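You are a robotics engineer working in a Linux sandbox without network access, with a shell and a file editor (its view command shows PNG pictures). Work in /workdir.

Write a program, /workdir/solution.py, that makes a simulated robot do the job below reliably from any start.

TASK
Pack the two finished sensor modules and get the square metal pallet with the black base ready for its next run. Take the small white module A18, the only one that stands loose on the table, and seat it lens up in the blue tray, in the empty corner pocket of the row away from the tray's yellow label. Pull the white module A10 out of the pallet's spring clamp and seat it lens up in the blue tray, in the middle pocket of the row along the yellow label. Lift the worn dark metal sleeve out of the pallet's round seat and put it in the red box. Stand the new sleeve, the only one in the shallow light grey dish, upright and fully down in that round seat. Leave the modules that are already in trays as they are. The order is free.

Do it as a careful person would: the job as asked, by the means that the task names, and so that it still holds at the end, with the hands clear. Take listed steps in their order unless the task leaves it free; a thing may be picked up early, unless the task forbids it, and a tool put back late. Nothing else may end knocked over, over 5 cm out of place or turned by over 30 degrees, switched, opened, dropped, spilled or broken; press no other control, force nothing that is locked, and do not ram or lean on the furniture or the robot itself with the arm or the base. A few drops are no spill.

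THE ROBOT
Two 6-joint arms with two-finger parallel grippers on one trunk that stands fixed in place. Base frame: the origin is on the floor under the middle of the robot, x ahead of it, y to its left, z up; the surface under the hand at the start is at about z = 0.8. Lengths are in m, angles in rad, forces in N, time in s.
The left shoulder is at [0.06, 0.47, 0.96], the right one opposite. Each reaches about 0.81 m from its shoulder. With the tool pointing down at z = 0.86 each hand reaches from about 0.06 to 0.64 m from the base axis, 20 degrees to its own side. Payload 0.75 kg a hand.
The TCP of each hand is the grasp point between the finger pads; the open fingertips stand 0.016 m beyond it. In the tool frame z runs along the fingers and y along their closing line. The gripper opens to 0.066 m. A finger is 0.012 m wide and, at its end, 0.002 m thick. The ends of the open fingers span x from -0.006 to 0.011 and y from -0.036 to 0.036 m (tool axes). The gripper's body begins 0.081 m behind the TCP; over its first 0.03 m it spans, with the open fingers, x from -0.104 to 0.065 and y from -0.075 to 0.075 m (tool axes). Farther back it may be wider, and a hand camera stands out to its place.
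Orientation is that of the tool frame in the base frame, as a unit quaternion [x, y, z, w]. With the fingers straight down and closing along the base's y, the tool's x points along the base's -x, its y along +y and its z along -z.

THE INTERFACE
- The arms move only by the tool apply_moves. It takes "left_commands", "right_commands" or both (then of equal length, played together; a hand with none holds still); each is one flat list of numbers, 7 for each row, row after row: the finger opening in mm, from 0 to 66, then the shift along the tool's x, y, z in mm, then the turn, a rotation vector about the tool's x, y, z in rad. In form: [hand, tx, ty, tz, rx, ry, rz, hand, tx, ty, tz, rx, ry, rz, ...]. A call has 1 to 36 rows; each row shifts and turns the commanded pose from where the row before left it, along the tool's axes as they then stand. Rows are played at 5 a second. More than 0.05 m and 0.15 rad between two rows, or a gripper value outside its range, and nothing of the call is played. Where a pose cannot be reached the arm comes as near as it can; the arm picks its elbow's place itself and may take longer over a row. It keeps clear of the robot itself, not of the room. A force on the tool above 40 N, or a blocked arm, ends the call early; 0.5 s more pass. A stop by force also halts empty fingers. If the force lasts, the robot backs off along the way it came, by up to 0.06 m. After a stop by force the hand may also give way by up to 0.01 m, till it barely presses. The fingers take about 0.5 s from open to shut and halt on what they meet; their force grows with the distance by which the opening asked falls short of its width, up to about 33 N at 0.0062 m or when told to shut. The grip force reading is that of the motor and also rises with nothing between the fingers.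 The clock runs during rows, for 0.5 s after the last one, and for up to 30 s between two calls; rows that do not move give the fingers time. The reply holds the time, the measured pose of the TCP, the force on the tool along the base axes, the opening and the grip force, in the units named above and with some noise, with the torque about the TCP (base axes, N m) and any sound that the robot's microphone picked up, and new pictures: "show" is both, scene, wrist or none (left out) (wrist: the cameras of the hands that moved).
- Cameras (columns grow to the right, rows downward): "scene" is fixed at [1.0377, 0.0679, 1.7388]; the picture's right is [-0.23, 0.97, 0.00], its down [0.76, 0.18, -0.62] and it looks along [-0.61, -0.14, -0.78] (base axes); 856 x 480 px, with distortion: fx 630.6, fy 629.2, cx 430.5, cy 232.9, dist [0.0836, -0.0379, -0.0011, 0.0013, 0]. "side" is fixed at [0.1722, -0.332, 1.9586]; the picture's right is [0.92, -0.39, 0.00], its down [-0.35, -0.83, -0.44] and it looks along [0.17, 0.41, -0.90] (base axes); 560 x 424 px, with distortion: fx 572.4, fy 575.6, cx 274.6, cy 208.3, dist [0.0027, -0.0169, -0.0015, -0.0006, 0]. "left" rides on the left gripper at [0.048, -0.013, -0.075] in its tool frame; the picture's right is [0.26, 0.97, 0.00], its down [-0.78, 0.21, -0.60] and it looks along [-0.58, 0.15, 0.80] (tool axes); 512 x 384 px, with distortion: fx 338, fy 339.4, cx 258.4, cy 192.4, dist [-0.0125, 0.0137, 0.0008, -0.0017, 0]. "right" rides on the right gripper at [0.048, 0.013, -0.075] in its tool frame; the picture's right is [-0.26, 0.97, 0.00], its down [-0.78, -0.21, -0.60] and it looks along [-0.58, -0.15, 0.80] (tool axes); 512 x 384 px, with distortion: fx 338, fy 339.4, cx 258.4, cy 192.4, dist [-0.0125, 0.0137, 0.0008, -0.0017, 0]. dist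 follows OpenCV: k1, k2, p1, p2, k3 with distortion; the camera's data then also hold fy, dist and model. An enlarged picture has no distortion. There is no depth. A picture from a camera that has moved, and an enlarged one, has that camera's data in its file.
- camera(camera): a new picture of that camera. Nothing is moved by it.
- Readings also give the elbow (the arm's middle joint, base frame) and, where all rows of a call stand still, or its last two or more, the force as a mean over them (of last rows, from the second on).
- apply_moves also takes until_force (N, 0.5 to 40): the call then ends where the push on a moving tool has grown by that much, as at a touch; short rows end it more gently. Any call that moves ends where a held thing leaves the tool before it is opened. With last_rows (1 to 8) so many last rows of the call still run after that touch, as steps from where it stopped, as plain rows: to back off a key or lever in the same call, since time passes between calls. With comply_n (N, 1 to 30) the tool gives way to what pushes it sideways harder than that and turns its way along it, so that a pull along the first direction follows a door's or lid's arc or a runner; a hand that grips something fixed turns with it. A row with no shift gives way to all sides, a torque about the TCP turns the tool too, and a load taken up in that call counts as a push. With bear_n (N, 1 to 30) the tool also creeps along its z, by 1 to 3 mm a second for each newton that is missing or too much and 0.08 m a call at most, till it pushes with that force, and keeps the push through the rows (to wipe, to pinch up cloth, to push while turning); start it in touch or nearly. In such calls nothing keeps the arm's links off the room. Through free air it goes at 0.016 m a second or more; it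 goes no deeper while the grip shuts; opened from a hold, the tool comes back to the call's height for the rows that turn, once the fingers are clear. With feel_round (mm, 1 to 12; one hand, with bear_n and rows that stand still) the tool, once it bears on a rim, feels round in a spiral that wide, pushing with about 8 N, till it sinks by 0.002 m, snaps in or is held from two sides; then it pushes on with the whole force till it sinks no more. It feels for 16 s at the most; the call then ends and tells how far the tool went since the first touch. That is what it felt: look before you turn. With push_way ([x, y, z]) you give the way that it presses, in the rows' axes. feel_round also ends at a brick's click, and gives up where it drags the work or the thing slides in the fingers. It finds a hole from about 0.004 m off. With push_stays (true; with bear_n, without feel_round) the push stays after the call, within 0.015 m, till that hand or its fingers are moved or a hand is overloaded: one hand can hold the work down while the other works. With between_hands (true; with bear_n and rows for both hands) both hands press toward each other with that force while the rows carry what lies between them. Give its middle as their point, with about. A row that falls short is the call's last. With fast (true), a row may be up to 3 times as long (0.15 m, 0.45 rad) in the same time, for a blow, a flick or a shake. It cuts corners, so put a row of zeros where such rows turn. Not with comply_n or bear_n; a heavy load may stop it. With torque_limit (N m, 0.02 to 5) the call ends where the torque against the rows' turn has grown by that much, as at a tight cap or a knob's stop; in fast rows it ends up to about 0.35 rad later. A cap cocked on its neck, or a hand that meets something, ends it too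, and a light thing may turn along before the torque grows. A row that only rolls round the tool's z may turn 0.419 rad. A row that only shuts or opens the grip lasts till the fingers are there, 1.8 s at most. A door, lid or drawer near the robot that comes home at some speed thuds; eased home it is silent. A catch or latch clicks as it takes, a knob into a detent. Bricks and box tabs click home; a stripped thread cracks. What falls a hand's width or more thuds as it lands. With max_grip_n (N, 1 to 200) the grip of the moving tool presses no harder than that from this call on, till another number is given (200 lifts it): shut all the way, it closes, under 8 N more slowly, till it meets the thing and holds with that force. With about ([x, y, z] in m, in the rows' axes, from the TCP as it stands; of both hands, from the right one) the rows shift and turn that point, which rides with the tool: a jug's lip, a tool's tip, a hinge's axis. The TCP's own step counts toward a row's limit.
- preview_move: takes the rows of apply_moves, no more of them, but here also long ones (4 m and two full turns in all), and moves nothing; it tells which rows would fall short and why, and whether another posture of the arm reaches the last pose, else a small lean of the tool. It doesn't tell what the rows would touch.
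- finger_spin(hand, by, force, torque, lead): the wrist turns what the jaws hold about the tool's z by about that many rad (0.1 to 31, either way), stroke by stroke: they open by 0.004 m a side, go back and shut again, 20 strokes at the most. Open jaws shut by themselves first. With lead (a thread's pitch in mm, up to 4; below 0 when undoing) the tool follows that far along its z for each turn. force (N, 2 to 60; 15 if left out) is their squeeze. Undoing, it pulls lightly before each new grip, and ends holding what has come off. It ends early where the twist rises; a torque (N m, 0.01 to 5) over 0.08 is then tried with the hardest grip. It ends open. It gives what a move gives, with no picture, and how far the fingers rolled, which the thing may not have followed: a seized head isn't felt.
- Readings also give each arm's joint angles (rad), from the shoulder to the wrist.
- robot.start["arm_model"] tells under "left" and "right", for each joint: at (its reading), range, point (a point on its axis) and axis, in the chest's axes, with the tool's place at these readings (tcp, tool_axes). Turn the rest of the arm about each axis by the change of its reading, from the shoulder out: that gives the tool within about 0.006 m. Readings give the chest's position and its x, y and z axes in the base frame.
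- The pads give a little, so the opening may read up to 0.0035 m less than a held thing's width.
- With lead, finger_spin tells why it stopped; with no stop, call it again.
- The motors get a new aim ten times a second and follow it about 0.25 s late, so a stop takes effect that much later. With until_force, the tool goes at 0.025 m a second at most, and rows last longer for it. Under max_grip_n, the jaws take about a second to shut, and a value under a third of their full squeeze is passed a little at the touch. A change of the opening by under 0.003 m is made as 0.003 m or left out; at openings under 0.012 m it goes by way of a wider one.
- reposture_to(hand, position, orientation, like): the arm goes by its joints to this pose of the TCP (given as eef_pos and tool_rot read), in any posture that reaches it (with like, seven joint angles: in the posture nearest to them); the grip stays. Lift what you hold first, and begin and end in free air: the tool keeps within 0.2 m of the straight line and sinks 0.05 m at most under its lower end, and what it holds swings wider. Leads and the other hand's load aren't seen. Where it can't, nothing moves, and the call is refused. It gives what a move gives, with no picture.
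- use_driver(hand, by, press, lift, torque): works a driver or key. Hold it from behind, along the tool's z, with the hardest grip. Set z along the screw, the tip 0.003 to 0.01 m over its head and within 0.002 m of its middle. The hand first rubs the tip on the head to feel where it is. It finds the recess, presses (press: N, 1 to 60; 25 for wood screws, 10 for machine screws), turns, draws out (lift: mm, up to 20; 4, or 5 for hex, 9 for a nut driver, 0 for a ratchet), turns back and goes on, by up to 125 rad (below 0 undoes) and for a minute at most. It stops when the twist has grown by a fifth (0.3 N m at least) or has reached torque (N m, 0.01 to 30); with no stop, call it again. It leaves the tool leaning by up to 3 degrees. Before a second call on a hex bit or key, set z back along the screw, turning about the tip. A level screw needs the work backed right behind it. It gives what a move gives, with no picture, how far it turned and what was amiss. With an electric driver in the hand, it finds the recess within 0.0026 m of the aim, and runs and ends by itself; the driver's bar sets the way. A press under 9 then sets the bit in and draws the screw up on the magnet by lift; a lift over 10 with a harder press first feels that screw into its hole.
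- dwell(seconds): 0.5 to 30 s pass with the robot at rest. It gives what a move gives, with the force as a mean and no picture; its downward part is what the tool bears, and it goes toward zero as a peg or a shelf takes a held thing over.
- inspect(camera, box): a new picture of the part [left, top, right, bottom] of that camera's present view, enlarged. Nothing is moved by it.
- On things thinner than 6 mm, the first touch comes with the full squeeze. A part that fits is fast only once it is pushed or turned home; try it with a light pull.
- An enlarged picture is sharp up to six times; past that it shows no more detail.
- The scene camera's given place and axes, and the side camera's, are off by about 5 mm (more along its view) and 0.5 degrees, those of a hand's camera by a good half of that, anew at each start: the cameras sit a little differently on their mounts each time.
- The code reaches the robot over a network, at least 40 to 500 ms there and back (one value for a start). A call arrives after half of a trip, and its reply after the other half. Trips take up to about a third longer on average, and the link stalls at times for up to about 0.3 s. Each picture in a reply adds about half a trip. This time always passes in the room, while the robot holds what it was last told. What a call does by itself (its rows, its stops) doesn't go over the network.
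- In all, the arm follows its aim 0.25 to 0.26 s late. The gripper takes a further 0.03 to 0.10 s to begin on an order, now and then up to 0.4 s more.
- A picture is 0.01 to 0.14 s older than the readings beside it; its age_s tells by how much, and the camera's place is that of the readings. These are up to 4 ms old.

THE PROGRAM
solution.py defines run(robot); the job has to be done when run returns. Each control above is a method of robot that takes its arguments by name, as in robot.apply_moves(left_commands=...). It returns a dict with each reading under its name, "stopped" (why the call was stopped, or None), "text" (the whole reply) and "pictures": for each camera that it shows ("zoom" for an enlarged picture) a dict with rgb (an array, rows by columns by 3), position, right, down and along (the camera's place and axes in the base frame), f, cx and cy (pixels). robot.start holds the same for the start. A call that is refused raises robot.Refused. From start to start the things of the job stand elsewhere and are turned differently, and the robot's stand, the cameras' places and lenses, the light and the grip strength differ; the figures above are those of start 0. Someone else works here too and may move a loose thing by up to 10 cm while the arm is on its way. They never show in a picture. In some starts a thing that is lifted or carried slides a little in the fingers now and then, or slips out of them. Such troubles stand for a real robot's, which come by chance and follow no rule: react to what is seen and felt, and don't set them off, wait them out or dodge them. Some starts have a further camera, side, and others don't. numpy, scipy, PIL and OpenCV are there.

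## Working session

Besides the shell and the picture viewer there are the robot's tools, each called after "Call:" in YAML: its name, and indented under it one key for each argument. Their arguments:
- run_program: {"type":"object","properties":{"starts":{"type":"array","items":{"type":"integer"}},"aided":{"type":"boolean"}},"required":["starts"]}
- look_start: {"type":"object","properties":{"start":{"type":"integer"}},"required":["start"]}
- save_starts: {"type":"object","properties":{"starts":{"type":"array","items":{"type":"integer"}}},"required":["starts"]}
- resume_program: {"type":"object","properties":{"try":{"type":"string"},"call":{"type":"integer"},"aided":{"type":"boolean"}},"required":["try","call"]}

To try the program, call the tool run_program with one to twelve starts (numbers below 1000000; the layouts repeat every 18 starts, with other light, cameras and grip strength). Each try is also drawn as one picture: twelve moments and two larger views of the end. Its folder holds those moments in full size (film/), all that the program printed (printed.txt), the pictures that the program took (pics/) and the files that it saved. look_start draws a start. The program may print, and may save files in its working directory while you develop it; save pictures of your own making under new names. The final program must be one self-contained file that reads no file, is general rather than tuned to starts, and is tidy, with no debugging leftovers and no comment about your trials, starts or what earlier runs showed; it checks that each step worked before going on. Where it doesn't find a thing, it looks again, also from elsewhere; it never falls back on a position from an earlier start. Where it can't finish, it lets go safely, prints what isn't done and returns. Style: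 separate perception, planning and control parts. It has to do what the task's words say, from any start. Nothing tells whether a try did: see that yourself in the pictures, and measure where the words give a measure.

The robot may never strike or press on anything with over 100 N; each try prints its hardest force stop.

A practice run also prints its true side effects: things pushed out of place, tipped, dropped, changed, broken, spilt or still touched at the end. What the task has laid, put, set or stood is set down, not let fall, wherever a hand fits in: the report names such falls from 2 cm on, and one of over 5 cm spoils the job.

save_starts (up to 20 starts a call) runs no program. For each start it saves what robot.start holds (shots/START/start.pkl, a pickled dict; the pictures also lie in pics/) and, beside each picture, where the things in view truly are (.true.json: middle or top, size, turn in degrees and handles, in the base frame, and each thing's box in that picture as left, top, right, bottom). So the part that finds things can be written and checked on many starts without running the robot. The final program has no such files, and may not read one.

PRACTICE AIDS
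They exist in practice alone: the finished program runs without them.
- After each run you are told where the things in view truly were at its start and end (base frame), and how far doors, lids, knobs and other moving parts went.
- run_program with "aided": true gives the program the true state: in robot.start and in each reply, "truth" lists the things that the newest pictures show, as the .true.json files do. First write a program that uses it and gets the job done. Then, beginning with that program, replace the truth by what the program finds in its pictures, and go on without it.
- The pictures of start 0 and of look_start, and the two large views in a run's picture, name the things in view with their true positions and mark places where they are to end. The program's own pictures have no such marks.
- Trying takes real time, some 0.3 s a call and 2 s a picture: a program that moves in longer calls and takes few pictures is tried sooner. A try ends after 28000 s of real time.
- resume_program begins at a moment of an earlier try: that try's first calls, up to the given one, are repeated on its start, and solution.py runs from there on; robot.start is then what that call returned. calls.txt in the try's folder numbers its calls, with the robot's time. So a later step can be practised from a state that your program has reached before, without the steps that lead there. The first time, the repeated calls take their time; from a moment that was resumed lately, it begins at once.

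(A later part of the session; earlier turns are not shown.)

```bash
cd /workdir && cat src/p8_job.py
```

```text
# ======================================================================== the job

class Job:
    STEPS = {"worn": "the worn sleeve in the red box", "A10": "module A10 in its pocket",
             "A18": "module A18 in its pocket", "new": "the new sleeve in the round seat"}
    ATTEMPTS = 20
    LOOKOUTS = np.array(list(itertools.product((0.4, 0.6), (-0.3, -0.1, 0.1, 0.3), [TABLE])))

    def __init__(self, robot):
        self.world = World(robot.start)
        self.planner, self.scout = Planner(self.world), Scout(robot, self.world)
        self.arms = {side: Arm(robot, self.world, side) for side in SIDES}
        self.filled, self.done = {}, set()

    def rest_joints(self, side):
        inward = -25 * DEG if side == "left" else 25 * DEG
        return joints_for(side, standing(*SHOULDER[side][:2], inward, 0) @ standing(0.22, 0, inward, 1.1)
                          @ pose(rotation=POINTING_DOWN))

    def draw_back(self, side):
        start, rest = self.world.hands[side].joints, self.rest_joints(side)
        self.arms[side].travel([start, np.r_[start[0], rest[1:5], start[5]], rest], show=False)

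    def go(self, side, joints, show=True):
        return self.arms[side].travel(self.planner.route(side, joints), show)

    def park(self, side):
        if np.abs(self.world.hands[side].joints - self.rest_joints(side)).max() > 0.1:
            self.go(side, self.rest_joints(side), show=False)

    def vantages(self, points=()):
        """Views of the bench: from the cameras as they stand with the free hands parked, then from over the points."""
        world = self.world
        free = [side for side, hand in world.hands.items() if not hand.held]
        for side in free:
            self.park(side)
        for camera in (*world.given, *SIDES):
            yield self.scout.look(camera)
        for point in points:
            for side in sorted(SIDES, key=lambda side: (side not in free, np.linalg.norm(point - SHOULDER[side]))):
                try:
                    self.park(SIDES[side == "left"])
                    view = self.go(side, self.planner.viewpoint(side, point, 0.25))
                except Trouble:
                    continue
                yield view
                break

    def survey(self):
        """Maps the bench from afar."""
        world, scout = self.world, self.scout
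        for side in SIDES:
            self.draw_back(side)
        views = []
        for view in self.vantages():
            if view.camera in SIDES:
                world.calibrate(view)
            scout.study(view)
            for name in (*LARGE, "new", "A18"):
                if name not in world:
                    scout.find(view, name)
            if "tray" in world and len(self.filled) < len(POCKETS):
                self.filled = {**scout.find_in_pockets(view), **self.filled}
            if "pallet" in world and "A10" not in world:
                self.load_pallet()
            views.append(view)
        for view in views:
            world.aim(view)
            world.clutter.add(view, world.hulls())

    def load_pallet(self):
        for name, stance in (("A10", CLAMP), ("worn", SEAT)):
            self.world.enter(name, SMALL[name], self.world["pallet"] @ stance, resting(stance, 1.5 * MM, 2 * DEG), "pallet")

    def seek(self, name):
        """Looks for a thing that is not on the map, from one place after another."""
        world = self.world
        points = list(world.clutter.least_seen(self.LOOKOUTS))
        if name in world.lost:
            points.insert(0, np.append(world[name][:2, 3], TABLE))
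        for view in self.vantages(points):
            self.scout.study(view)
            if self.scout.find(view, name):
                return
        raise Impasse(f"{name} cannot be found")

    def require(self, *names):
        for name in names:
            if name not in self.world:
                self.seek(name)
                if name == "pallet" and "A10" not in self.world.hosts:
                    self.load_pallet()

    def empty_corner(self):
        """The corner pocket of the row away from the label that had no module in it."""
        views = self.vantages([self.world["tray"][:3, 3]])
        while not any(corner in self.filled for corner in ((1, -1), (1, 1))):
            view = next(views, None)
            if view is None:
                raise Impasse("the tray's corner pockets cannot be seen")
            self.filled = {**self.scout.find_in_pockets(view), **self.filled}
        return min(((1, -1), (1, 1)), key=lambda corner: self.filled.get(corner, 0.5))

    def check(self, view, name, share=0.0):
        """Learns from the hand's view, which has to show a thing if that share of it should be in sight."""
        world = self.world
        if world.hosts[name]:
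            self.check(view, world.hosts[name], share=0.3)
        world.unsettle(name, 0.25 * MM, 0.25 * MM / world.kinds[name].radius)
        if world.in_sight(view, name) < share:
            world.observe(view, name, least=World.CLEAR)
        elif not (world.observe(view, name) or world.observe_widely(view, name)):
            world.distrust(view.camera)
            raise Lost(name)

    def take_bearings(self, side, name, grasp):
        """Shows the hand's camera the large things near a thing, till the arm's error is known well there."""
        world = self.world
        nearest = sorted((other for other in ("pallet", "tray", "box", "dish") if other in world),
                         key=lambda other: np.linalg.norm(world[other][:3, 3] - world[name][:3, 3]))
        for other in nearest[:2]:
            if world.doubt(side, world.joints_for(side, world[name] @ grasp.pose), name) > 7 * MM:
                with contextlib.suppress(Trouble):
                    self.scout.study(self.go(side, self.planner.viewpoint(side, world[other][:3, 3], 0.25)))

    def check_held(self, view, in_touch=False):
        hand = self.world.hands[view.camera]
        if hand.opening < 4 * MM:
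            raise Lost(hand.held)
        self.world.observe_held(view, margin=0.12 if in_touch else 0.035)

    def steer(self, side, wanted, point, check, slop):
        """Moves the tool to a pose that the pictures keep correcting, till a point of it is near enough.

        Where a small correction does not overcome the joints' friction, the tool comes down anew.
        """
        world, run_up = self.world, []
        for attempt in range(7):
            check(self.arms[side].glide(*run_up, wanted()))
            miss = apply(world.tool(side), point) - apply(wanted(), point)
            if np.linalg.norm(miss / slop) < 1 + 0.25 * max(attempt - 1, 0):
                return miss
            run_up = [shifted(wanted(), 0.01 * EZ)] if miss[2] < -2 * MM or attempt % 3 == 2 else []
        raise Trouble(f"the {side} hand does not settle")

    def pick(self, name, grasp, lift=Planner.LIFT):
        world, side = self.world, grasp.side
        arm, hand = self.arms[side], world.hands[side]
        self.planner.intend(side, world[name] @ grasp.pose)
        self.park(SIDES[side == "left"])
        arm.grip(grasp.width + Planner.SPREAD)
        if not world.hosts[name]:
            self.take_bearings(side, name, grasp)

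        def wanted(back):
            return lambda: backed(world[name] @ grasp.pose, back)

        def check(view):
            self.check(view, name)

        view = self.go(side, self.planner.standoff(side, wanted(0.085)() @ pose(6 * MM * EX)))
        self.scout.study(view, but=world.hosts[name])
        self.check(view, name, share=0.5)
        self.steer(side, wanted(Planner.BACK), TIP, check, 3 * MM)
        self.steer(side, wanted(0.018), TIP, check, 2 * MM)
        self.steer(side, wanted(0), TIP, check, 1.4 * MM)
        view = arm.grip(0, show=True)
        if not 4 * MM < hand.opening < grasp.width + 2.5 * MM:
            raise Trouble(f"the fingers did not close on {name}")
        world.unsettle(name, *((2 * MM, 25 * DEG) if grasp.roughness else (1.2 * MM, 12 * DEG)))
        if not world.observe(view, name):
            raise Trouble(f"{name} does not sit between the fingers as planned")
        world.take_hold(view, name)
        self.check_held(arm.glide(shifted(world.tool(side), lift * EZ), pace=6 * MM, free=False))

    def put(self, side, place, straight=False):
        world, arm, hand = self.world, self.arms[side], self.world.hands[side]
        name = hand.held

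        def wanted(shift):
            return lambda: shifted(place.pose(world), shift) @ inverse(hand.hold)

        def offset():
            return world[name][:3, 3] - place.pose(world)[:3, 3]

        def check(view, in_touch=False):
            self.check_held(view, in_touch)
            if place.host:
                self.check(view, place.host, share=0.3)
            else:
                self.scout.study(view)

        self.planner.intend(side, wanted(0 * EZ)())
        if not straight:
            view = self.go(side, self.planner.standoff(side, wanted((Planner.LIFT + 0.005) * EZ)()))
            self.scout.study(view, but=place.host)
            check(view)
        aim = Aim(place.leeway, place.pose(world)[:3, 3] - apply(wanted(0 * EZ)(), hand.mount[:3, 3]))
        for _ in range(4):
            lateral = aim.best()
            self.steer(side, wanted((place.rim + 0.012) * EZ), hand.hold[:3, 3], check, 2.5 * MM)
            self.steer(side, wanted(lateral + (place.rim + 0.0025) * EZ), hand.hold[:3, 3],
                       functools.partial(check, in_touch=True), np.array([0.45 * place.leeway] * 2 + [2 * MM]))
            for depth in (0.5 * MM, 2.5 * MM):
                if offset()[2] > MM:
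                    check(arm.glide(wanted(lateral - depth * EZ)(), pace=3 * MM, free=False), in_touch=True)
            if offset()[2] < 2.2 * MM:
                break
            aim.failed(offset())
        else:
            raise Trouble(f"{name} does not go down into its place")
        world.let_go(arm.grip(hand.opening + 9 * MM, show=True), place.host, place.pose(world)[2, 3])
        self.check(arm.glide(backed(world.tool(side), Planner.BACK)), name)

    def recover(self):
        """Opens empty fingers and takes the hands up from the things."""
        world = self.world
        for side, hand in world.hands.items():
            arm, tool = self.arms[side], world.tool(side)
            if hand.held and hand.opening < 4 * MM:
                world.lose(hand.held)
            with contextlib.suppress(Trouble):
                if not hand.held and arm.opening == 0:
                    arm.grip(hand.opening + 9 * MM)
                if tool[2, 3] < TABLE + 0.1:
                    arm.glide(shifted(tool, 0.04 * EZ) if hand.held else backed(tool, 0.05), show=False)

    def goal(self, name):
        self.require("pallet", *{"worn": ["box"], "new": ["dish"]}.get(name, ["tray"]))
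        if name == "worn":
            return Tub("box")
        if name == "new":
            if self.world.hosts["worn"] == "pallet":
                raise Impasse("the round seat is not free")
            return Place("pallet", SEAT, 4.2 * MM, 1.3 * MM)
        return Place("tray", POCKETS[(-1, 0) if name == "A10" else self.empty_corner()], 4 * MM, 1.5 * MM)

    def haul(self, name):
        """Draws a module that stands out of reach of every grasp a little way along, just off the table."""
        world = self.world
        plan = SMALL[name] is MODULE and not world.holder(name) and not world.hosts[name] and self.planner.haul(name)
        if not plan:
            raise Impasse(f"there is no way to bring {name} to its place")
        pinch, end = plan
        self.pick(name, pinch, lift=0.01)
        T = end @ world.hands[pinch.side].hold
        self.put(pinch.side, Place(None, standing(*T[:2, 3], yaw_of(T))), straight=True)

    def advance(self, name, goal):
        """Takes a thing up, or puts it down at its goal or on the way there."""
        plan = self.planner.carriage(name, goal)
        if plan is None:
            self.haul(name)
        elif self.world.holder(name):
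            self.put(plan[0].side, plan[1])
        else:
            self.pick(name, plan[0])

    def attempt(self, step, *arguments):
        """Does a step, and makes ready for another if it goes wrong; whether there is any use in going on."""
        try:
            step(*arguments)
        except Trouble as trouble:
            print(trouble)
            self.planner.failed()
            if isinstance(trouble, Lost):
                self.world.lose(trouble.name)
            self.recover()
            return not isinstance(trouble, Impasse)
        return True

    def work_on(self, name):
        goal = self.goal(name)
        self.require(*(other for other in LARGE if other in self.world.lost), name)
        if not self.world.holder(name) and goal.holds(self.world, name):
            self.done.add(name)
        else:
            self.advance(name, goal)

    def set_down(self, side):
        self.put(side, self.planner.refuge(side))

    def achieve(self, name):
        """Works on a thing till it is at its goal; failing that, leaves it standing somewhere safe."""
        for _ in range(self.ATTEMPTS):
            if name in self.done or not self.attempt(self.work_on, name):
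                break
        for side, hand in 3 * list(self.world.hands.items()):
            if hand.held:
                self.attempt(self.set_down, side)

    def review(self):
        """Looks once more, with the hands out of the way, whether the things are still where they were put."""
        world = self.world
        view = next(self.vantages())
        self.scout.study(view)
        for name in sorted(self.done):
            close = self.scout.close_up(view, apply(world[name], SMALL[name].corners))
            world.unsettle(name, 0.5 * MM, DEG)
            if close and world.in_sight(close, name) > 0.8 and not world.observe(close, name):
                self.done.remove(name)
                raise Lost(name)

    def run(self):
        self.attempt(self.survey)
        for _ in range(2):
            if len(self.done) < len(self.STEPS):
                for name in self.STEPS:
                    self.achieve(name)
                self.attempt(self.review)
        for side in SIDES:
            self.attempt(self.park, side)
        for name, step in self.STEPS.items():
            if name not in self.done:
                print("Not done:", step)


def run(robot):
    Job(robot).run()
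```

Call:
run_program:
  starts: [43,26,54,55,56,57,58,59,60,61,62,63]
  aided: true

```text
start 43: the program ran to its end; ended at 606 s after 175 calls; force stops 0; side effects: none; picture: runs/017_start43/film.png
truly, at the start (base frame, m): sensor module middle [0.602, 0.033, 0.814], turned -109.0 degrees; blue module tray back right pocket top [0.522, -0.124, 0.805], turned -90.0 degrees; sensor module middle [0.455, 0.126, 0.872], turned -90.0 degrees; blue module tray front middle pocket top [0.468, -0.07, 0.805], turned -90.0 degrees; worn lens sleeve middle [0.506, 0.142, 0.858], turned -90.0 degrees; red reject box middle [0.379, 0.405, 0.817], turned 142.0 degrees; lens sleeve middle [0.68, 0.185, 0.815], turned -90.0 degrees; round pallet seat top [0.506, 0.142, 0.847], turned -90.0 degrees; nest jaw middle [0.465, 0.095, 0.852], slid to 0.0004 (shut 0.0, open 0.006); blue module tray middle [0.495, -0.07, 0.807], turned -90.0 degrees; sensor module middle [0.522, -0.016, 0.819], turned -90.0 degrees; workpiece pallet middle [0.485, 0.13, 0.835], turned -90.0 degrees
truly, at the end (base frame, m): sensor module middle [0.522, -0.124, 0.819], turned -90.0 degrees; blue module tray back right pocket top [0.522, -0.124, 0.805], turned -90.0 degrees; sensor module middle [0.468, -0.069, 0.819], turned -90.0 degrees; blue module tray front middle pocket top [0.468, -0.07, 0.805], turned -90.0 degrees; worn lens sleeve middle [0.376, 0.403, 0.815], turned -87.0 degrees; red reject box middle [0.379, 0.405, 0.817], turned 142.0 degrees; lens sleeve middle [0.506, 0.141, 0.858], turned -107.0 degrees; round pallet seat top [0.506, 0.142, 0.847], turned -90.0 degrees; nest jaw middle [0.465, 0.095, 0.852], slid to -0.0 (shut 0.0, open 0.006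); workpiece pallet middle [0.485, 0.13, 0.835], turned -90.0 degrees; trim dial middle [0.6, -0.468, 0.849], turned to 0.0 degrees (shut -90.0, open 90.0); pressure knob middle [0.635, 0.37, 0.866], turned to 0.0 degrees (shut -90.0, open 45.0); store button middle [0.592, -0.522, 0.843], slid to -0.0 (shut 0.0, open 0.003)
truly, parts that move: nest jaw slides from 0 (shut) to 6 (open) mm: 0.4 at the start, -0 to 0.6 on the way, -0 at the end; pressure knob turns from -90 (shut) to 45 (open) degrees: 0 at the start, 0 to 0 on the way, 0 at the end; trim dial turns from -90 (shut) to 90 (open) degrees: 0 at the start, 0 to 0 on the way, 0 at the end; air valve lever turns from 0 (shut) to 90 (open) degrees: 0 at the start, 0 to 0 on the way, 0 at the end; alcohol dispenser dish slides from 0 (shut) to 5 (open) mm: -0 at the start, -0 to -0 on the way, -0 at the end; right spares door turns from 0 (shut) to 110 (open) degrees: 0 at the start, 0 to 0 on the way, 0 at the end; store button slides from 0 (shut) to 3 (open) mm: -0 at the start, -0 to -0 on the way, -0 at the end; pallet stopper slides from 0 (shut) to 12 (open) mm: -0 at the start, -0 to -0 on the way, -0 at the end
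the fingers did not close on A18
A18 is not where it was

start 26: the program ran to its end; ended at 368 s after 102 calls; force stops 0; side effects: none; picture: runs/017_start26/film.png
truly, at the start (base frame, m): sensor module middle [0.576, -0.017, 0.814], turned -140.0 degrees; blue module tray back right pocket top [0.347, -0.124, 0.805], turned -90.0 degrees; sensor module middle [0.28, 0.126, 0.872], turned -90.0 degrees; blue module tray front middle pocket top [0.293, -0.07, 0.805], turned -90.0 degrees; worn lens sleeve middle [0.331, 0.142, 0.858], turned -90.0 degrees; red reject box middle [0.414, 0.36, 0.817], turned 171.0 degrees; lens sleeve middle [0.505, 0.185, 0.815], turned -90.0 degrees; round pallet seat top [0.331, 0.142, 0.847], turned -90.0 degrees; blue module tray middle [0.32, -0.07, 0.807], turned -90.0 degrees; sensor module middle [0.347, -0.016, 0.819], turned -90.0 degrees; nest jaw middle [0.29, 0.095, 0.852], slid to 0.0004 (shut 0.0, open 0.006); workpiece pallet middle [0.31, 0.13, 0.835], turned -90.0 degrees; sensor module middle [0.507, -0.269, 0.819], turned -88.0 degrees; sensor module middle [0.561, -0.267, 0.819], turned -88.0 degrees; sensor module middle [0.508, -0.323, 0.819], turned -88.0 degrees; sleeve dish middle [0.505, 0.185, 0.808], turned -86.0 degrees
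truly, at the end (base frame, m): sensor module middle [0.347, -0.124, 0.819], turned -90.0 degrees; blue module tray back right pocket top [0.347, -0.124, 0.805], turned -90.0 degrees; sensor module middle [0.293, -0.07, 0.819], turned 90.0 degrees; blue module tray front middle pocket top [0.293, -0.07, 0.805], turned -90.0 degrees; worn lens sleeve middle [0.411, 0.36, 0.815], turned -54.0 degrees; red reject box middle [0.414, 0.36, 0.817], turned 171.0 degrees; lens sleeve middle [0.331, 0.142, 0.858], turned -75.0 degrees; round pallet seat top [0.331, 0.142, 0.847], turned -90.0 degrees; workpiece pallet middle [0.31, 0.13, 0.835], turned -90.0 degrees; nest jaw middle [0.29, 0.095, 0.852], slid to -0.0 (shut 0.0, open 0.006); sensor module middle [0.509, -0.377, 0.819], turned -88.0 degrees; sensor module middle [0.508, -0.323, 0.819], turned -88.0 degrees; trim dial middle [0.55, -0.468, 0.849], turned to 0.0 degrees (shut -90.0, open 90.0); sensor module middle [0.507, -0.269, 0.819], turned -88.0 degrees; pressure knob middle [0.585, 0.37, 0.866], turned to 0.0 degrees (shut -90.0, open 45.0); store button middle [0.542, -0.522, 0.843], slid to -0.0 (shut 0.0, open 0.003)
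truly, parts that move: nest jaw slides from 0 (shut) to 6 (open) mm: 0.4 at the start, -0 to 0.6 on the way, -0 at the end; trim dial turns from -90 (shut) to 90 (open) degrees: 0 at the start, 0 to 0 on the way, 0 at the end; pressure knob turns from -90 (shut) to 45 (open) degrees: 0 at the start, 0 to 0 on the way, 0 at the end; store button slides from 0 (shut) to 3 (open) mm: -0 at the start, -0 to -0 on the way, -0 at the end; air valve lever turns from 0 (shut) to 90 (open) degrees: 0 at the start, 0 to 0 on the way, 0 at the end; alcohol dispenser dish slides from 0 (shut) to 5 (open) mm: -0 at the start, -0 to -0 on the way, -0 at the end

start 54: the program ran to its end; ended at 415 s after 112 calls; force stops 0; side effects: none; picture: runs/017_start54/film.png
truly, at the start (base frame, m): sensor module middle [0.564, -0.031, 0.814], turned 37.0 degrees; blue module tray back right pocket top [0.448, -0.124, 0.805], turned -90.0 degrees; sensor module middle [0.381, 0.126, 0.872], turned -90.0 degrees; blue module tray front middle pocket top [0.394, -0.07, 0.805], turned -90.0 degrees; worn lens sleeve middle [0.432, 0.142, 0.858], turned -90.0 degrees; red reject box middle [0.408, 0.353, 0.817], turned -44.0 degrees; lens sleeve middle [0.606, 0.185, 0.815], turned -90.0 degrees; round pallet seat top [0.432, 0.142, 0.847], turned -90.0 degrees; nest jaw middle [0.391, 0.095, 0.852], slid to 0.0004 (shut 0.0, open 0.006); blue module tray middle [0.421, -0.07, 0.807], turned -90.0 degrees; sensor module middle [0.448, -0.016, 0.819], turned -90.0 degrees; workpiece pallet middle [0.411, 0.13, 0.835], turned -90.0 degrees; pressure knob middle [0.585, 0.37, 0.866], turned to 0.0 degrees (shut -90.0, open 45.0); sleeve dish middle [0.606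, 0.185, 0.808], turned -86.0 degrees; air valve lever middle [0.585, 0.471, 0.865], turned to 0.0 degrees (shut 0.0, open 90.0); sensor module middle [0.608, -0.269, 0.819], turned -89.0 degrees
truly, at the end (base frame, m): sensor module middle [0.446, -0.124, 0.819], turned 90.0 degrees; blue module tray back right pocket top [0.446, -0.124, 0.805], turned -90.0 degrees; sensor module middle [0.393, -0.071, 0.819], turned -91.0 degrees; blue module tray front middle pocket top [0.392, -0.07, 0.805], turned -90.0 degrees; worn lens sleeve middle [0.405, 0.352, 0.815], turned -73.0 degrees; red reject box middle [0.408, 0.353, 0.817], turned -44.0 degrees; lens sleeve middle [0.432, 0.141, 0.858], turned -76.0 degrees; round pallet seat top [0.432, 0.142, 0.847], turned -90.0 degrees; workpiece pallet middle [0.411, 0.13, 0.835], turned -90.0 degrees; trim dial middle [0.55, -0.468, 0.849], turned to 0.0 degrees (shut -90.0, open 90.0); nest jaw middle [0.391, 0.095, 0.852], slid to -0.0 (shut 0.0, open 0.006); pressure knob middle [0.585, 0.37, 0.866], turned to 0.0 degrees (shut -90.0, open 45.0); store button middle [0.542, -0.522, 0.843], slid to -0.0 (shut 0.0, open 0.003); air valve lever middle [0.585, 0.471, 0.865], turned to 0.0 degrees (shut 0.0, open 90.0)
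truly, parts that move: nest jaw slides from 0 (shut) to 6 (open) mm: 0.4 at the start, -0 to 0.6 on the way, -0 at the end; pressure knob turns from -90 (shut) to 45 (open) degrees: 0 at the start, 0 to 0 on the way, 0 at the end; air valve lever turns from 0 (shut) to 90 (open) degrees: 0 at the start, 0 to 0 on the way, 0 at the end; trim dial turns from -90 (shut) to 90 (open) degrees: 0 at the start, 0 to 0 on the way, 0 at the end; store button slides from 0 (shut) to 3 (open) mm: -0 at the start, -0 to -0 on the way, -0 at the end; test button slides from 0 (shut) to 3 (open) mm: -0 at the start, -0 to -0 on the way, -0 at the end; alcohol dispenser dish slides from 0 (shut) to 5 (open) mm: -0 at the start, -0 to -0 on the way, -0 at the end

start 55: the program ran to its end; ended at 301 s after 99 calls; force stops 0; side effects: none; picture: runs/017_start55/film.png
truly, at the start (base frame, m): sensor module middle [0.602, 0.039, 0.814], turned -76.0 degrees; blue module tray back right pocket top [0.362, -0.124, 0.805], turned -90.0 degrees; sensor module middle [0.295, 0.126, 0.872], turned -90.0 degrees; blue module tray front middle pocket top [0.308, -0.07, 0.805], turned -90.0 degrees; worn lens sleeve middle [0.346, 0.142, 0.858], turned -90.0 degrees; red reject box middle [0.323, 0.372, 0.817], turned -167.0 degrees; lens sleeve middle [0.52, 0.185, 0.815], turned -90.0 degrees; round pallet seat top [0.346, 0.142, 0.847], turned -90.0 degrees; nest jaw middle [0.305, 0.095, 0.852], slid to 0.0004 (shut 0.0, open 0.006); sensor module middle [0.362, -0.016, 0.819], turned -90.0 degrees; blue module tray middle [0.335, -0.07, 0.807], turned -90.0 degrees; workpiece pallet middle [0.325, 0.13, 0.835], turned -90.0 degrees; sleeve dish middle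 [0.52, 0.185, 0.808], turned -86.0 degrees; sensor module middle [0.522, -0.269, 0.819], turned -89.0 degrees; pressure knob middle [0.585, 0.37, 0.866], turned to 0.0 degrees (shut -90.0, open 45.0)
truly, at the end (base frame, m): sensor module middle [0.362, -0.123, 0.819], turned -90.0 degrees; blue module tray back right pocket top [0.362, -0.123, 0.805], turned -90.0 degrees; sensor module middle [0.308, -0.07, 0.819], turned 90.0 degrees; blue module tray front middle pocket top [0.308, -0.069, 0.805], turned -90.0 degrees; worn lens sleeve middle [0.319, 0.37, 0.815], turned -35.0 degrees; red reject box middle [0.323, 0.372, 0.817], turned -167.0 degrees; lens sleeve middle [0.345, 0.142, 0.858], turned -78.0 degrees; round pallet seat top [0.346, 0.142, 0.847], turned -90.0 degrees; workpiece pallet middle [0.325, 0.13, 0.835], turned -90.0 degrees; nest jaw middle [0.305, 0.095, 0.852], slid to -0.0 (shut 0.0, open 0.006); sensor module middle [0.523, -0.323, 0.819], turned -89.0 degrees; trim dial middle [0.55, -0.468, 0.849], turned to 0.0 degrees (shut -90.0, open 90.0); pressure knob middle [0.585, 0.37, 0.866], turned to 0.0 degrees (shut -90.0, open 45.0); sensor module middle [0.522, -0.269, 0.819], turned -89.0 degrees; air valve lever middle [0.585, 0.471, 0.865], turned to 0.0 degrees (shut 0.0, open 90.0); black module tray middle [0.55, -0.322, 0.807], turned -89.0 degrees
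truly, parts that move: nest jaw slides from 0 (shut) to 6 (open) mm: 0.4 at the start, -0 to 0.6 on the way, -0 at the end; pressure knob turns from -90 (shut) to 45 (open) degrees: 0 at the start, 0 to 0 on the way, 0 at the end; air valve lever turns from 0 (shut) to 90 (open) degrees: 0 at the start, 0 to 0 on the way, 0 at the end; trim dial turns from -90 (shut) to 90 (open) degrees: 0 at the start, 0 to 0 on the way, 0 at the end; alcohol dispenser dish slides from 0 (shut) to 5 (open) mm: -0 at the start, -0 to -0 on the way, -0 at the end

start 56: the program ran to its end; ended at 359 s after 114 calls; force stops 0; side effects: none; picture: runs/017_start56/film.png
truly, at the start (base frame, m): sensor module middle [0.517, -0.031, 0.814], turned 176.0 degrees; blue module tray back right pocket top [0.369, -0.124, 0.805], turned -90.0 degrees; sensor module middle [0.302, 0.126, 0.872], turned -90.0 degrees; blue module tray front middle pocket top [0.315, -0.07, 0.805], turned -90.0 degrees; worn lens sleeve middle [0.353, 0.142, 0.858], turned -90.0 degrees; red reject box middle [0.418, 0.42, 0.817], turned 123.0 degrees; lens sleeve middle [0.527, 0.185, 0.815], turned -90.0 degrees; round pallet seat top [0.353, 0.142, 0.847], turned -90.0 degrees; sensor module middle [0.369, -0.016, 0.819], turned -90.0 degrees; blue module tray middle [0.342, -0.07, 0.807], turned -90.0 degrees; nest jaw middle [0.312, 0.095, 0.852], slid to 0.0004 (shut 0.0, open 0.006); workpiece pallet middle [0.332, 0.13, 0.835], turned -90.0 degrees; sleeve dish middle [0.527, 0.185, 0.808], turned -86.0 degrees; pressure knob middle [0.585, 0.37, 0.866], turned to 0.0 degrees (shut -90.0, open 45.0); sensor module middle [0.529, -0.269, 0.819], turned -89.0 degrees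; sensor module middle [0.583, -0.267, 0.819], turned -89.0 degrees
truly, at the end (base frame, m): sensor module middle [0.369, -0.124, 0.819], turned 91.0 degrees; blue module tray back right pocket top [0.369, -0.124, 0.805], turned -90.0 degrees; sensor module middle [0.315, -0.07, 0.819], turned 90.0 degrees; blue module tray front middle pocket top [0.315, -0.07, 0.805], turned -90.0 degrees; worn lens sleeve middle [0.415, 0.42, 0.815], turned -82.0 degrees; red reject box middle [0.418, 0.42, 0.817], turned 123.0 degrees; lens sleeve middle [0.352, 0.143, 0.858], turned -89.0 degrees; round pallet seat top [0.353, 0.142, 0.847], turned -90.0 degrees; workpiece pallet middle [0.332, 0.13, 0.835], turned -90.0 degrees; nest jaw middle [0.312, 0.095, 0.852], slid to -0.0 (shut 0.0, open 0.006); trim dial middle [0.55, -0.468, 0.849], turned to 0.0 degrees (shut -90.0, open 90.0); sensor module middle [0.531, -0.377, 0.819], turned -89.0 degrees; sensor module middle [0.53, -0.323, 0.819], turned -89.0 degrees; pressure knob middle [0.585, 0.37, 0.866], turned to 0.0 degrees (shut -90.0, open 45.0); sensor module middle [0.529, -0.269, 0.819], turned -89.0 degrees; store button middle [0.542, -0.522, 0.843], slid to -0.0 (shut 0.0, open 0.003)
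truly, parts that move: nest jaw slides from 0 (shut) to 6 (open) mm: 0.4 at the start, -0 to 0.6 on the way, -0 at the end; pressure knob turns from -90 (shut) to 45 (open) degrees: 0 at the start, 0 to 0 on the way, 0 at the end; trim dial turns from -90 (shut) to 90 (open) degrees: 0 at the start, 0 to 0 on the way, 0 at the end; air valve lever turns from 0 (shut) to 90 (open) degrees: 0 at the start, 0 to 0 on the way, 0 at the end; store button slides from 0 (shut) to 3 (open) mm: -0 at the start, -0 to -0 on the way, -0 at the end; alcohol dispenser dish slides from 0 (shut) to 5 (open) mm: -0 at the start, -0 to -0 on the way, -0 at the end

start 57: the program ran to its end; ended at 381 s after 113 calls; force stops 0; side effects: none; picture: runs/017_start57/film.png
truly, at the start (base frame, m): sensor module middle [0.484, -0.002, 0.814], turned 19.0 degrees; blue module tray back right pocket top [0.327, -0.124, 0.805], turned -90.0 degrees; sensor module middle [0.26, 0.126, 0.872], turned -90.0 degrees; blue module tray front middle pocket top [0.273, -0.07, 0.805], turned -90.0 degrees; worn lens sleeve middle [0.311, 0.142, 0.858], turned -90.0 degrees; red reject box middle [0.317, 0.416, 0.817], turned 7.0 degrees; lens sleeve middle [0.485, 0.185, 0.815], turned -90.0 degrees; round pallet seat top [0.311, 0.142, 0.847], turned -90.0 degrees; sensor module middle [0.327, -0.016, 0.819], turned -90.0 degrees; nest jaw middle [0.27, 0.095, 0.852], slid to 0.0004 (shut 0.0, open 0.006); blue module tray middle [0.3, -0.07, 0.807], turned -90.0 degrees; workpiece pallet middle [0.29, 0.13, 0.835], turned -90.0 degrees; sensor module middle [0.487, -0.269, 0.819], turned -89.0 degrees; sleeve dish middle [0.485, 0.185, 0.808], turned -86.0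 degrees; pressure knob middle [0.535, 0.37, 0.866], turned to 0.0 degrees (shut -90.0, open 45.0); sensor module middle [0.541, -0.267, 0.819], turned -89.0 degrees
truly, at the end (base frame, m): sensor module middle [0.328, -0.123, 0.819], turned 90.0 degrees; blue module tray back right pocket top [0.328, -0.124, 0.805], turned -90.0 degrees; sensor module middle [0.274, -0.07, 0.819], turned -90.0 degrees; blue module tray front middle pocket top [0.274, -0.07, 0.805], turned -90.0 degrees; worn lens sleeve middle [0.314, 0.415, 0.815], turned -50.0 degrees; red reject box middle [0.317, 0.416, 0.817], turned 7.0 degrees; lens sleeve middle [0.31, 0.142, 0.858], turned -85.0 degrees; round pallet seat top [0.311, 0.142, 0.847], turned -90.0 degrees; pressure knob middle [0.535, 0.37, 0.866], turned to 0.0 degrees (shut -90.0, open 45.0); trim dial middle [0.5, -0.468, 0.849], turned to 0.0 degrees (shut -90.0, open 90.0); workpiece pallet middle [0.29, 0.13, 0.835], turned -90.0 degrees; sensor module middle [0.489, -0.377, 0.819], turned -89.0 degrees; air valve lever middle [0.535, 0.471, 0.865], turned to 0.0 degrees (shut 0.0, open 90.0); sensor module middle [0.488, -0.323, 0.819], turned -89.0 degrees; store button middle [0.492, -0.522, 0.843], slid to -0.0 (shut 0.0, open 0.003); nest jaw middle [0.27, 0.095, 0.852], slid to -0.0 (shut 0.0, open 0.006)
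truly, parts that move: nest jaw slides from 0 (shut) to 6 (open) mm: 0.4 at the start, -0 to 0.6 on the way, -0 at the end; pressure knob turns from -90 (shut) to 45 (open) degrees: 0 at the start, 0 to 0 on the way, 0 at the end; air valve lever turns from 0 (shut) to 90 (open) degrees: 0 at the start, 0 to 0 on the way, 0 at the end; trim dial turns from -90 (shut) to 90 (open) degrees: 0 at the start, 0 to 0 on the way, 0 at the end; store button slides from 0 (shut) to 3 (open) mm: -0 at the start, -0 to -0 on the way, -0 at the end
A18 is not where it was

start 58: the program ran to its end; ended at 366 s after 109 calls; force stops 0; side effects: none; picture: runs/017_start58/film.png
truly, at the start (base frame, m): sensor module middle [0.45, 0.037, 0.814], turned -74.0 degrees; blue module tray back right pocket top [0.363, -0.124, 0.805], turned -90.0 degrees; sensor module middle [0.296, 0.126, 0.872], turned -90.0 degrees; blue module tray front middle pocket top [0.309, -0.07, 0.805], turned -90.0 degrees; worn lens sleeve middle [0.347, 0.142, 0.858], turned -90.0 degrees; red reject box middle [0.334, 0.365, 0.817], turned -112.0 degrees; lens sleeve middle [0.521, 0.185, 0.815], turned -90.0 degrees; round pallet seat top [0.347, 0.142, 0.847], turned -90.0 degrees; sensor module middle [0.363, -0.016, 0.819], turned -90.0 degrees; blue module tray middle [0.336, -0.07, 0.807], turned -90.0 degrees; nest jaw middle [0.306, 0.095, 0.852], slid to 0.0004 (shut 0.0, open 0.006); workpiece pallet middle [0.326, 0.13, 0.835], turned -90.0 degrees; sensor module middle [0.523, -0.269, 0.819], turned -88.0 degrees; pressure knob middle [0.585, 0.37, 0.866], turned to 0.0 degrees (shut -90.0, open 45.0); sensor module middle [0.577, -0.267, 0.819], turned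 -88.0 degrees; sensor module middle [0.524, -0.323, 0.819], turned -88.0 degrees
truly, at the end (base frame, m): sensor module middle [0.363, -0.123, 0.819], turned -88.0 degrees; blue module tray back right pocket top [0.363, -0.124, 0.805], turned -90.0 degrees; sensor module middle [0.309, -0.068, 0.819], turned -91.0 degrees; blue module tray front middle pocket top [0.309, -0.07, 0.805], turned -90.0 degrees; worn lens sleeve middle [0.33, 0.361, 0.815], turned 14.0 degrees; red reject box middle [0.334, 0.365, 0.817], turned -112.0 degrees; lens sleeve middle [0.347, 0.142, 0.858], turned -75.0 degrees; round pallet seat top [0.347, 0.142, 0.847], turned -90.0 degrees; workpiece pallet middle [0.326, 0.13, 0.835], turned -90.0 degrees; nest jaw middle [0.306, 0.095, 0.852], slid to -0.0 (shut 0.0, open 0.006); sensor module middle [0.525, -0.377, 0.819], turned -88.0 degrees; trim dial middle [0.55, -0.468, 0.849], turned to 0.0 degrees (shut -90.0, open 90.0); sensor module middle [0.524, -0.323, 0.819], turned -88.0 degrees; pressure knob middle [0.585, 0.37, 0.866], turned to 0.0 degrees (shut -90.0, open 45.0); sensor module middle [0.523, -0.269, 0.819], turned -88.0 degrees; air valve lever middle [0.585, 0.471, 0.865], turned to 0.0 degrees (shut 0.0, open 90.0)
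truly, parts that move: nest jaw slides from 0 (shut) to 6 (open) mm: 0.4 at the start, -0 to 0.6 on the way, -0 at the end; pressure knob turns from -90 (shut) to 45 (open) degrees: 0 at the start, 0 to 0 on the way, 0 at the end; trim dial turns from -90 (shut) to 90 (open) degrees: 0 at the start, 0 to 0 on the way, 0 at the end; air valve lever turns from 0 (shut) to 90 (open) degrees: 0 at the start, 0 to 0 on the way, 0 at the end; alcohol dispenser dish slides from 0 (shut) to 5 (open) mm: -0 at the start, -0 to -0 on the way, -0 at the end; store button slides from 0 (shut) to 3 (open) mm: -0 at the start, -0 to -0 on the way, -0 at the end

start 59: the program ran to its end; ended at 432 s after 126 calls; force stops 0; side effects: none; picture: runs/017_start59/film.png
truly, at the start (base frame, m): sensor module middle [0.575, 0.077, 0.814], turned 3.0 degrees; blue module tray back right pocket top [0.425, -0.124, 0.805], turned -90.0 degrees; sensor module middle [0.358, 0.126, 0.872], turned -90.0 degrees; blue module tray front middle pocket top [0.371, -0.07, 0.805], turned -90.0 degrees; worn lens sleeve middle [0.409, 0.142, 0.858], turned -90.0 degrees; red reject box middle [0.312, 0.339, 0.817], turned -100.0 degrees; lens sleeve middle [0.583, 0.185, 0.815], turned -90.0 degrees; round pallet seat top [0.409, 0.142, 0.847], turned -90.0 degrees; blue module tray middle [0.398, -0.07, 0.807], turned -90.0 degrees; sensor module middle [0.425, -0.016, 0.819], turned -90.0 degrees; nest jaw middle [0.368, 0.095, 0.852], slid to 0.0004 (shut 0.0, open 0.006); pressure knob middle [0.535, 0.37, 0.866], turned to 0.0 degrees (shut -90.0, open 45.0); workpiece pallet middle [0.388, 0.13, 0.835], turned -90.0 degrees; air valve lever middle [0.535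, 0.471, 0.865], turned to 0.0 degrees (shut 0.0, open 90.0); sleeve dish middle [0.583, 0.185, 0.808], turned -86.0 degrees; sensor module middle [0.585, -0.269, 0.819], turned -88.0 degrees
truly, at the end (base frame, m): sensor module middle [0.425, -0.124, 0.819], turned 90.0 degrees; blue module tray back right pocket top [0.425, -0.124, 0.805], turned -90.0 degrees; sensor module middle [0.371, -0.07, 0.819], turned -90.0 degrees; blue module tray front middle pocket top [0.371, -0.07, 0.805], turned -90.0 degrees; worn lens sleeve middle [0.309, 0.339, 0.815], turned -126.0 degrees; red reject box middle [0.312, 0.339, 0.817], turned -100.0 degrees; lens sleeve middle [0.408, 0.142, 0.858], turned -88.0 degrees; round pallet seat top [0.409, 0.142, 0.847], turned -90.0 degrees; pressure knob middle [0.535, 0.37, 0.866], turned to 0.0 degrees (shut -90.0, open 45.0); trim dial middle [0.5, -0.468, 0.849], turned to 0.0 degrees (shut -90.0, open 90.0); air valve lever middle [0.535, 0.471, 0.865], turned to 0.0 degrees (shut 0.0, open 90.0); store button middle [0.492, -0.522, 0.843], slid to -0.0 (shut 0.0, open 0.003); workpiece pallet middle [0.388, 0.13, 0.835], turned -90.0 degrees; nest jaw middle [0.368, 0.095, 0.852], slid to -0.0 (shut 0.0, open 0.006); sensor module middle [0.587, -0.377, 0.819], turned -88.0 degrees; sensor module middle [0.586, -0.323, 0.819], turned -88.0 degrees
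truly, parts that move: nest jaw slides from 0 (shut) to 6 (open) mm: 0.4 at the start, -0 to 0.6 on the way, -0 at the end; pressure knob turns from -90 (shut) to 45 (open) degrees: 0 at the start, 0 to 0 on the way, 0 at the end; air valve lever turns from 0 (shut) to 90 (open) degrees: 0 at the start, 0 to 0 on the way, 0 at the end; trim dial turns from -90 (shut) to 90 (open) degrees: 0 at the start, 0 to 0 on the way, 0 at the end; store button slides from 0 (shut) to 3 (open) mm: -0 at the start, -0 to -0 on the way, -0 at the end; pallet stopper slides from 0 (shut) to 12 (open) mm: -0 at the start, -0 to -0 on the way, -0 at the end; test button slides from 0 (shut) to 3 (open) mm: -0 at the start, -0 to -0 on the way, -0 at the end; tester hood turns from 0 (shut) to 105 (open) degrees: -0 at the start, -0 to -0 on the way, -0 at the end

start 60: the program ran to its end; ended at 532 s after 162 calls; force stops 0; side effects: none; picture: runs/017_start60/film.png
truly, at the start (base frame, m): sensor module middle [0.493, -0.086, 0.814], turned 79.0 degrees; blue module tray back right pocket top [0.348, -0.074, 0.805], turned -90.0 degrees; sensor module middle [0.281, 0.176, 0.872], turned -90.0 degrees; blue module tray front middle pocket top [0.294, -0.02, 0.805], turned -90.0 degrees; worn lens sleeve middle [0.332, 0.192, 0.858], turned -90.0 degrees; red reject box middle [0.363, 0.466, 0.817], turned 84.0 degrees; lens sleeve middle [0.506, 0.235, 0.815], turned -90.0 degrees; round pallet seat top [0.332, 0.192, 0.847], turned -90.0 degrees; blue module tray middle [0.321, -0.02, 0.807], turned -90.0 degrees; sensor module middle [0.348, 0.034, 0.819], turned -90.0 degrees; nest jaw middle [0.291, 0.145, 0.852], slid to 0.0004 (shut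 0.0, open 0.006); workpiece pallet middle [0.311, 0.18, 0.835], turned -90.0 degrees; sensor module middle [0.508, -0.219, 0.819], turned -88.0 degrees; pressure knob middle [0.585, 0.42, 0.866], turned to 0.0 degrees (shut -90.0, open 45.0); sensor module middle [0.562, -0.217, 0.819], turned -88.0 degrees; sensor module middle [0.509, -0.273, 0.819], turned -88.0 degrees
truly, at the end (base frame, m): sensor module middle [0.348, -0.074, 0.819], turned 89.0 degrees; blue module tray back right pocket top [0.348, -0.075, 0.805], turned -90.0 degrees; sensor module middle [0.294, -0.02, 0.819], turned 90.0 degrees; blue module tray front middle pocket top [0.294, -0.021, 0.805], turned -90.0 degrees; worn lens sleeve middle [0.36, 0.465, 0.815], turned 10.0 degrees; red reject box middle [0.363, 0.466, 0.817], turned 84.0 degrees; lens sleeve middle [0.332, 0.192, 0.858], turned -82.0 degrees; round pallet seat top [0.332, 0.192, 0.847], turned -90.0 degrees; workpiece pallet middle [0.311, 0.18, 0.835], turned -90.0 degrees; nest jaw middle [0.291, 0.145, 0.852], slid to -0.0 (shut 0.0, open 0.006); sensor module middle [0.51, -0.327, 0.819], turned -88.0 degrees; trim dial middle [0.55, -0.418, 0.849], turned to 0.0 degrees (shut -90.0, open 90.0); store button middle [0.542, -0.472, 0.843], slid to -0.0 (shut 0.0, open 0.003); sensor module middle [0.509, -0.273, 0.819], turned -88.0 degrees; pressure knob middle [0.585, 0.42, 0.866], turned to 0.0 degrees (shut -90.0, open 45.0); test button middle [0.542, -0.505, 0.843], slid to -0.0 (shut 0.0, open 0.003)
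truly, parts that move: nest jaw slides from 0 (shut) to 6 (open) mm: 0.4 at the start, -0 to 0.5 on the way, -0 at the end; pressure knob turns from -90 (shut) to 45 (open) degrees: 0 at the start, 0 to 0 on the way, 0 at the end; trim dial turns from -90 (shut) to 90 (open) degrees: 0 at the start, 0 to 0 on the way, 0 at the end; store button slides from 0 (shut) to 3 (open) mm: -0 at the start, -0 to -0 on the way, -0 at the end; test button slides from 0 (shut) to 3 (open) mm: -0 at the start, -0 to -0 on the way, -0 at the end; air valve lever turns from 0 (shut) to 90 (open) degrees: 0 at the start, 0 to 0 on the way, 0 at the end; alcohol dispenser dish slides from 0 (shut) to 5 (open) mm: -0 at the start, -0 to -0 on the way, -0 at the end
the left hand does not settle
the left hand does not settle

start 61: the program ran to its end; ended at 489 s after 149 calls; force stops 0; side effects: none; picture: runs/017_start61/film.png
truly, at the start (base frame, m): sensor module middle [0.602, 0.033, 0.814], turned -109.0 degrees; blue module tray back right pocket top [0.522, -0.124, 0.805], turned -90.0 degrees; sensor module middle [0.455, 0.126, 0.872], turned -90.0 degrees; blue module tray front middle pocket top [0.468, -0.07, 0.805], turned -90.0 degrees; worn lens sleeve middle [0.506, 0.142, 0.858], turned -90.0 degrees; red reject box middle [0.379, 0.405, 0.817], turned 142.0 degrees; lens sleeve middle [0.68, 0.185, 0.815], turned -90.0 degrees; round pallet seat top [0.506, 0.142, 0.847], turned -90.0 degrees; nest jaw middle [0.465, 0.095, 0.852], slid to 0.0004 (shut 0.0, open 0.006); blue module tray middle [0.495, -0.07, 0.807], turned -90.0 degrees; sensor module middle [0.522, -0.016, 0.819], turned -90.0 degrees; workpiece pallet middle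 [0.485, 0.13, 0.835], turned -90.0 degrees; pressure knob middle [0.635, 0.37, 0.866], turned to 0.0 degrees (shut -90.0, open 45.0); air valve lever middle [0.635, 0.471, 0.865], turned to 0.0 degrees (shut 0.0, open 90.0)
truly, at the end (base frame, m): sensor module middle [0.522, -0.123, 0.819], turned -90.0 degrees; blue module tray back right pocket top [0.522, -0.124, 0.805], turned -90.0 degrees; sensor module middle [0.468, -0.069, 0.819], turned -90.0 degrees; blue module tray front middle pocket top [0.468, -0.07, 0.805], turned -90.0 degrees; worn lens sleeve middle [0.374, 0.404, 0.815], turned -83.0 degrees; red reject box middle [0.379, 0.405, 0.817], turned 142.0 degrees; lens sleeve middle [0.505, 0.142, 0.858], turned -73.0 degrees; round pallet seat top [0.506, 0.142, 0.847], turned -90.0 degrees; nest jaw middle [0.465, 0.095, 0.852], slid to -0.0 (shut 0.0, open 0.006); workpiece pallet middle [0.485, 0.13, 0.835], turned -90.0 degrees; trim dial middle [0.6, -0.468, 0.849], turned to 0.0 degrees (shut -90.0, open 90.0); pressure knob middle [0.635, 0.37, 0.866], turned to 0.0 degrees (shut -90.0, open 45.0); store button middle [0.592, -0.522, 0.843], slid to -0.0 (shut 0.0, open 0.003)
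truly, parts that move: nest jaw slides from 0 (shut) to 6 (open) mm: 0.4 at the start, -0 to 0.6 on the way, -0 at the end; pressure knob turns from -90 (shut) to 45 (open) degrees: 0 at the start, 0 to 0 on the way, 0 at the end; air valve lever turns from 0 (shut) to 90 (open) degrees: 0 at the start, 0 to 0 on the way, 0 at the end; trim dial turns from -90 (shut) to 90 (open) degrees: 0 at the start, 0 to 0 on the way, 0 at the end; alcohol dispenser dish slides from 0 (shut) to 5 (open) mm: -0 at the start, -0 to -0 on the way, -0 at the end; right spares door turns from 0 (shut) to 110 (open) degrees: 0 at the start, 0 to 0 on the way, 0 at the end; store button slides from 0 (shut) to 3 (open) mm: -0 at the start, -0 to -0 on the way, -0 at the end; test button slides from 0 (shut) to 3 (open) mm: -0 at the start, -0 to -0 on the way, -0 at the end

start 62: the program ran to its end; ended at 333 s after 107 calls; force stops 0; side effects: none; picture: runs/017_start62/film.png
truly, at the start (base frame, m): sensor module middle [0.576, -0.017, 0.814], turned -140.0 degrees; blue module tray back right pocket top [0.347, -0.124, 0.805], turned -90.0 degrees; sensor module middle [0.28, 0.126, 0.872], turned -90.0 degrees; blue module tray front middle pocket top [0.293, -0.07, 0.805], turned -90.0 degrees; worn lens sleeve middle [0.331, 0.142, 0.858], turned -90.0 degrees; red reject box middle [0.414, 0.36, 0.817], turned 171.0 degrees; lens sleeve middle [0.505, 0.185, 0.815], turned -90.0 degrees; round pallet seat top [0.331, 0.142, 0.847], turned -90.0 degrees; return button middle [0.544, -0.652, 0.855], slid to -0.0 (shut 0.0, open 0.003); feed button middle [0.544, -0.705, 0.855], slid to -0.0 (shut 0.0, open 0.003); emergency stop button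 middle [0.56, -0.772, 0.881], slid to 0.0 (shut 0.0, open 0.007); test button middle [0.542, -0.555, 0.843], slid to -0.0 (shut 0.0, open 0.003); nest switch middle [0.595, -0.65, 0.861], turned to 0.0 degrees (shut 0.0, open 90.0); store button middle [0.542, -0.522, 0.843], slid to -0.0 (shut 0.0, open 0.003); trim dial middle [0.55, -0.468, 0.849], turned to 0.0 degrees (shut -90.0, open 90.0); nest jaw middle [0.29, 0.095, 0.852], slid to 0.0004 (shut 0.0, open 0.006)
truly, at the end (base frame, m): sensor module middle [0.347, -0.123, 0.819], turned -90.0 degrees; blue module tray back right pocket top [0.347, -0.124, 0.805], turned -90.0 degrees; sensor module middle [0.293, -0.069, 0.819], turned 90.0 degrees; blue module tray front middle pocket top [0.293, -0.07, 0.805], turned -90.0 degrees; worn lens sleeve middle [0.41, 0.359, 0.815], turned -50.0 degrees; red reject box middle [0.414, 0.36, 0.817], turned 171.0 degrees; lens sleeve middle [0.331, 0.141, 0.858], turned -89.0 degrees; round pallet seat top [0.331, 0.142, 0.847], turned -90.0 degrees; workpiece pallet middle [0.31, 0.13, 0.835], turned -90.0 degrees; nest jaw middle [0.29, 0.095, 0.852], slid to -0.0 (shut 0.0, open 0.006); sensor module middle [0.508, -0.323, 0.819], turned -88.0 degrees; trim dial middle [0.55, -0.468, 0.849], turned to 0.0 degrees (shut -90.0, open 90.0); sensor module middle [0.507, -0.269, 0.819], turned -88.0 degrees; pressure knob middle [0.585, 0.37, 0.866], turned to 0.0 degrees (shut -90.0, open 45.0); store button middle [0.542, -0.522, 0.843], slid to -0.0 (shut 0.0, open 0.003); black module tray middle [0.535, -0.322, 0.807], turned -88.0 degrees
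truly, parts that move: return button slides from 0 (shut) to 3 (open) mm: -0 at the start, -0 to -0 on the way, -0 at the end; feed button slides from 0 (shut) to 3 (open) mm: -0 at the start, -0 to -0 on the way, -0 at the end; emergency stop button slides from 0 (shut) to 7 (open) mm: 0 at the start, 0 to 0 on the way, 0 at the end; test button slides from 0 (shut) to 3 (open) mm: -0 at the start, -0 to -0 on the way, -0 at the end; nest switch turns from 0 (shut) to 90 (open) degrees: 0 at the start, 0 to 0 on the way, 0 at the end; store button slides from 0 (shut) to 3 (open) mm: -0 at the start, -0 to -0 on the way, -0 at the end; trim dial turns from -90 (shut) to 90 (open) degrees: 0 at the start, 0 to 0 on the way, 0 at the end; nest jaw slides from 0 (shut) to 6 (open) mm: 0.4 at the start, -0 to 0.6 on the way, -0 at the end

start 63: the program ran to its end; ended at 310 s after 94 calls; force stops 0; side effects: none; picture: runs/017_start63/film.png
truly, at the start (base frame, m): sensor module middle [0.491, 0.049, 0.814], turned -72.0 degrees; blue module tray back right pocket top [0.391, -0.124, 0.805], turned -90.0 degrees; sensor module middle [0.324, 0.126, 0.872], turned -90.0 degrees; blue module tray front middle pocket top [0.337, -0.07, 0.805], turned -90.0 degrees; worn lens sleeve middle [0.375, 0.142, 0.858], turned -90.0 degrees; red reject box middle [0.408, 0.352, 0.817], turned -95.0 degrees; lens sleeve middle [0.549, 0.185, 0.815], turned -90.0 degrees; round pallet seat top [0.375, 0.142, 0.847], turned -90.0 degrees; nest jaw middle [0.334, 0.095, 0.852], slid to 0.0004 (shut 0.0, open 0.006); blue module tray middle [0.364, -0.07, 0.807], turned -90.0 degrees; sensor module middle [0.391, -0.016, 0.819], turned -90.0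 degrees; workpiece pallet middle [0.354, 0.13, 0.835], turned -90.0 degrees; pressure knob middle [0.535, 0.37, 0.866], turned to 0.0 degrees (shut -90.0, open 45.0); sleeve dish middle [0.549, 0.185, 0.808], turned -86.0 degrees; sensor module middle [0.551, -0.269, 0.819], turned -89.0 degrees; air valve lever middle [0.535, 0.471, 0.865], turned to 0.0 degrees (shut 0.0, open 90.0)
truly, at the end (base frame, m): sensor module middle [0.392, -0.124, 0.819], turned -90.0 degrees; blue module tray back right pocket top [0.391, -0.124, 0.805], turned -90.0 degrees; sensor module middle [0.338, -0.07, 0.819], turned -90.0 degrees; blue module tray front middle pocket top [0.337, -0.07, 0.805], turned -90.0 degrees; worn lens sleeve middle [0.403, 0.352, 0.815], turned -110.0 degrees; red reject box middle [0.408, 0.352, 0.817], turned -95.0 degrees; lens sleeve middle [0.375, 0.142, 0.858], turned -105.0 degrees; round pallet seat top [0.375, 0.142, 0.847], turned -90.0 degrees; pressure knob middle [0.535, 0.37, 0.866], turned to 0.0 degrees (shut -90.0, open 45.0); trim dial middle [0.5, -0.468, 0.849], turned to 0.0 degrees (shut -90.0, open 90.0); air valve lever middle [0.535, 0.471, 0.865], turned to 0.0 degrees (shut 0.0, open 90.0); workpiece pallet middle [0.354, 0.13, 0.835], turned -90.0 degrees; nest jaw middle [0.334, 0.095, 0.852], slid to -0.0 (shut 0.0, open 0.006); alcohol dispenser dish middle [0.515, 0.6, 0.863], slid to -0.0 (shut 0.0, open 0.005); sensor module middle [0.552, -0.323, 0.819], turned -89.0 degrees; sensor module middle [0.551, -0.269, 0.819], turned -89.0 degrees
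truly, parts that move: nest jaw slides from 0 (shut) to 6 (open) mm: 0.4 at the start, -0 to 0.6 on the way, -0 at the end; pressure knob turns from -90 (shut) to 45 (open) degrees: 0 at the start, 0 to 0 on the way, 0 at the end; air valve lever turns from 0 (shut) to 90 (open) degrees: 0 at the start, 0 to 0 on the way, 0 at the end; alcohol dispenser dish slides from 0 (shut) to 5 (open) mm: -0 at the start, -0 to -0 on the way, -0 at the end; trim dial turns from -90 (shut) to 90 (open) degrees: 0 at the start, 0 to 0 on the way, 0 at the end
A18 is not where it was
```

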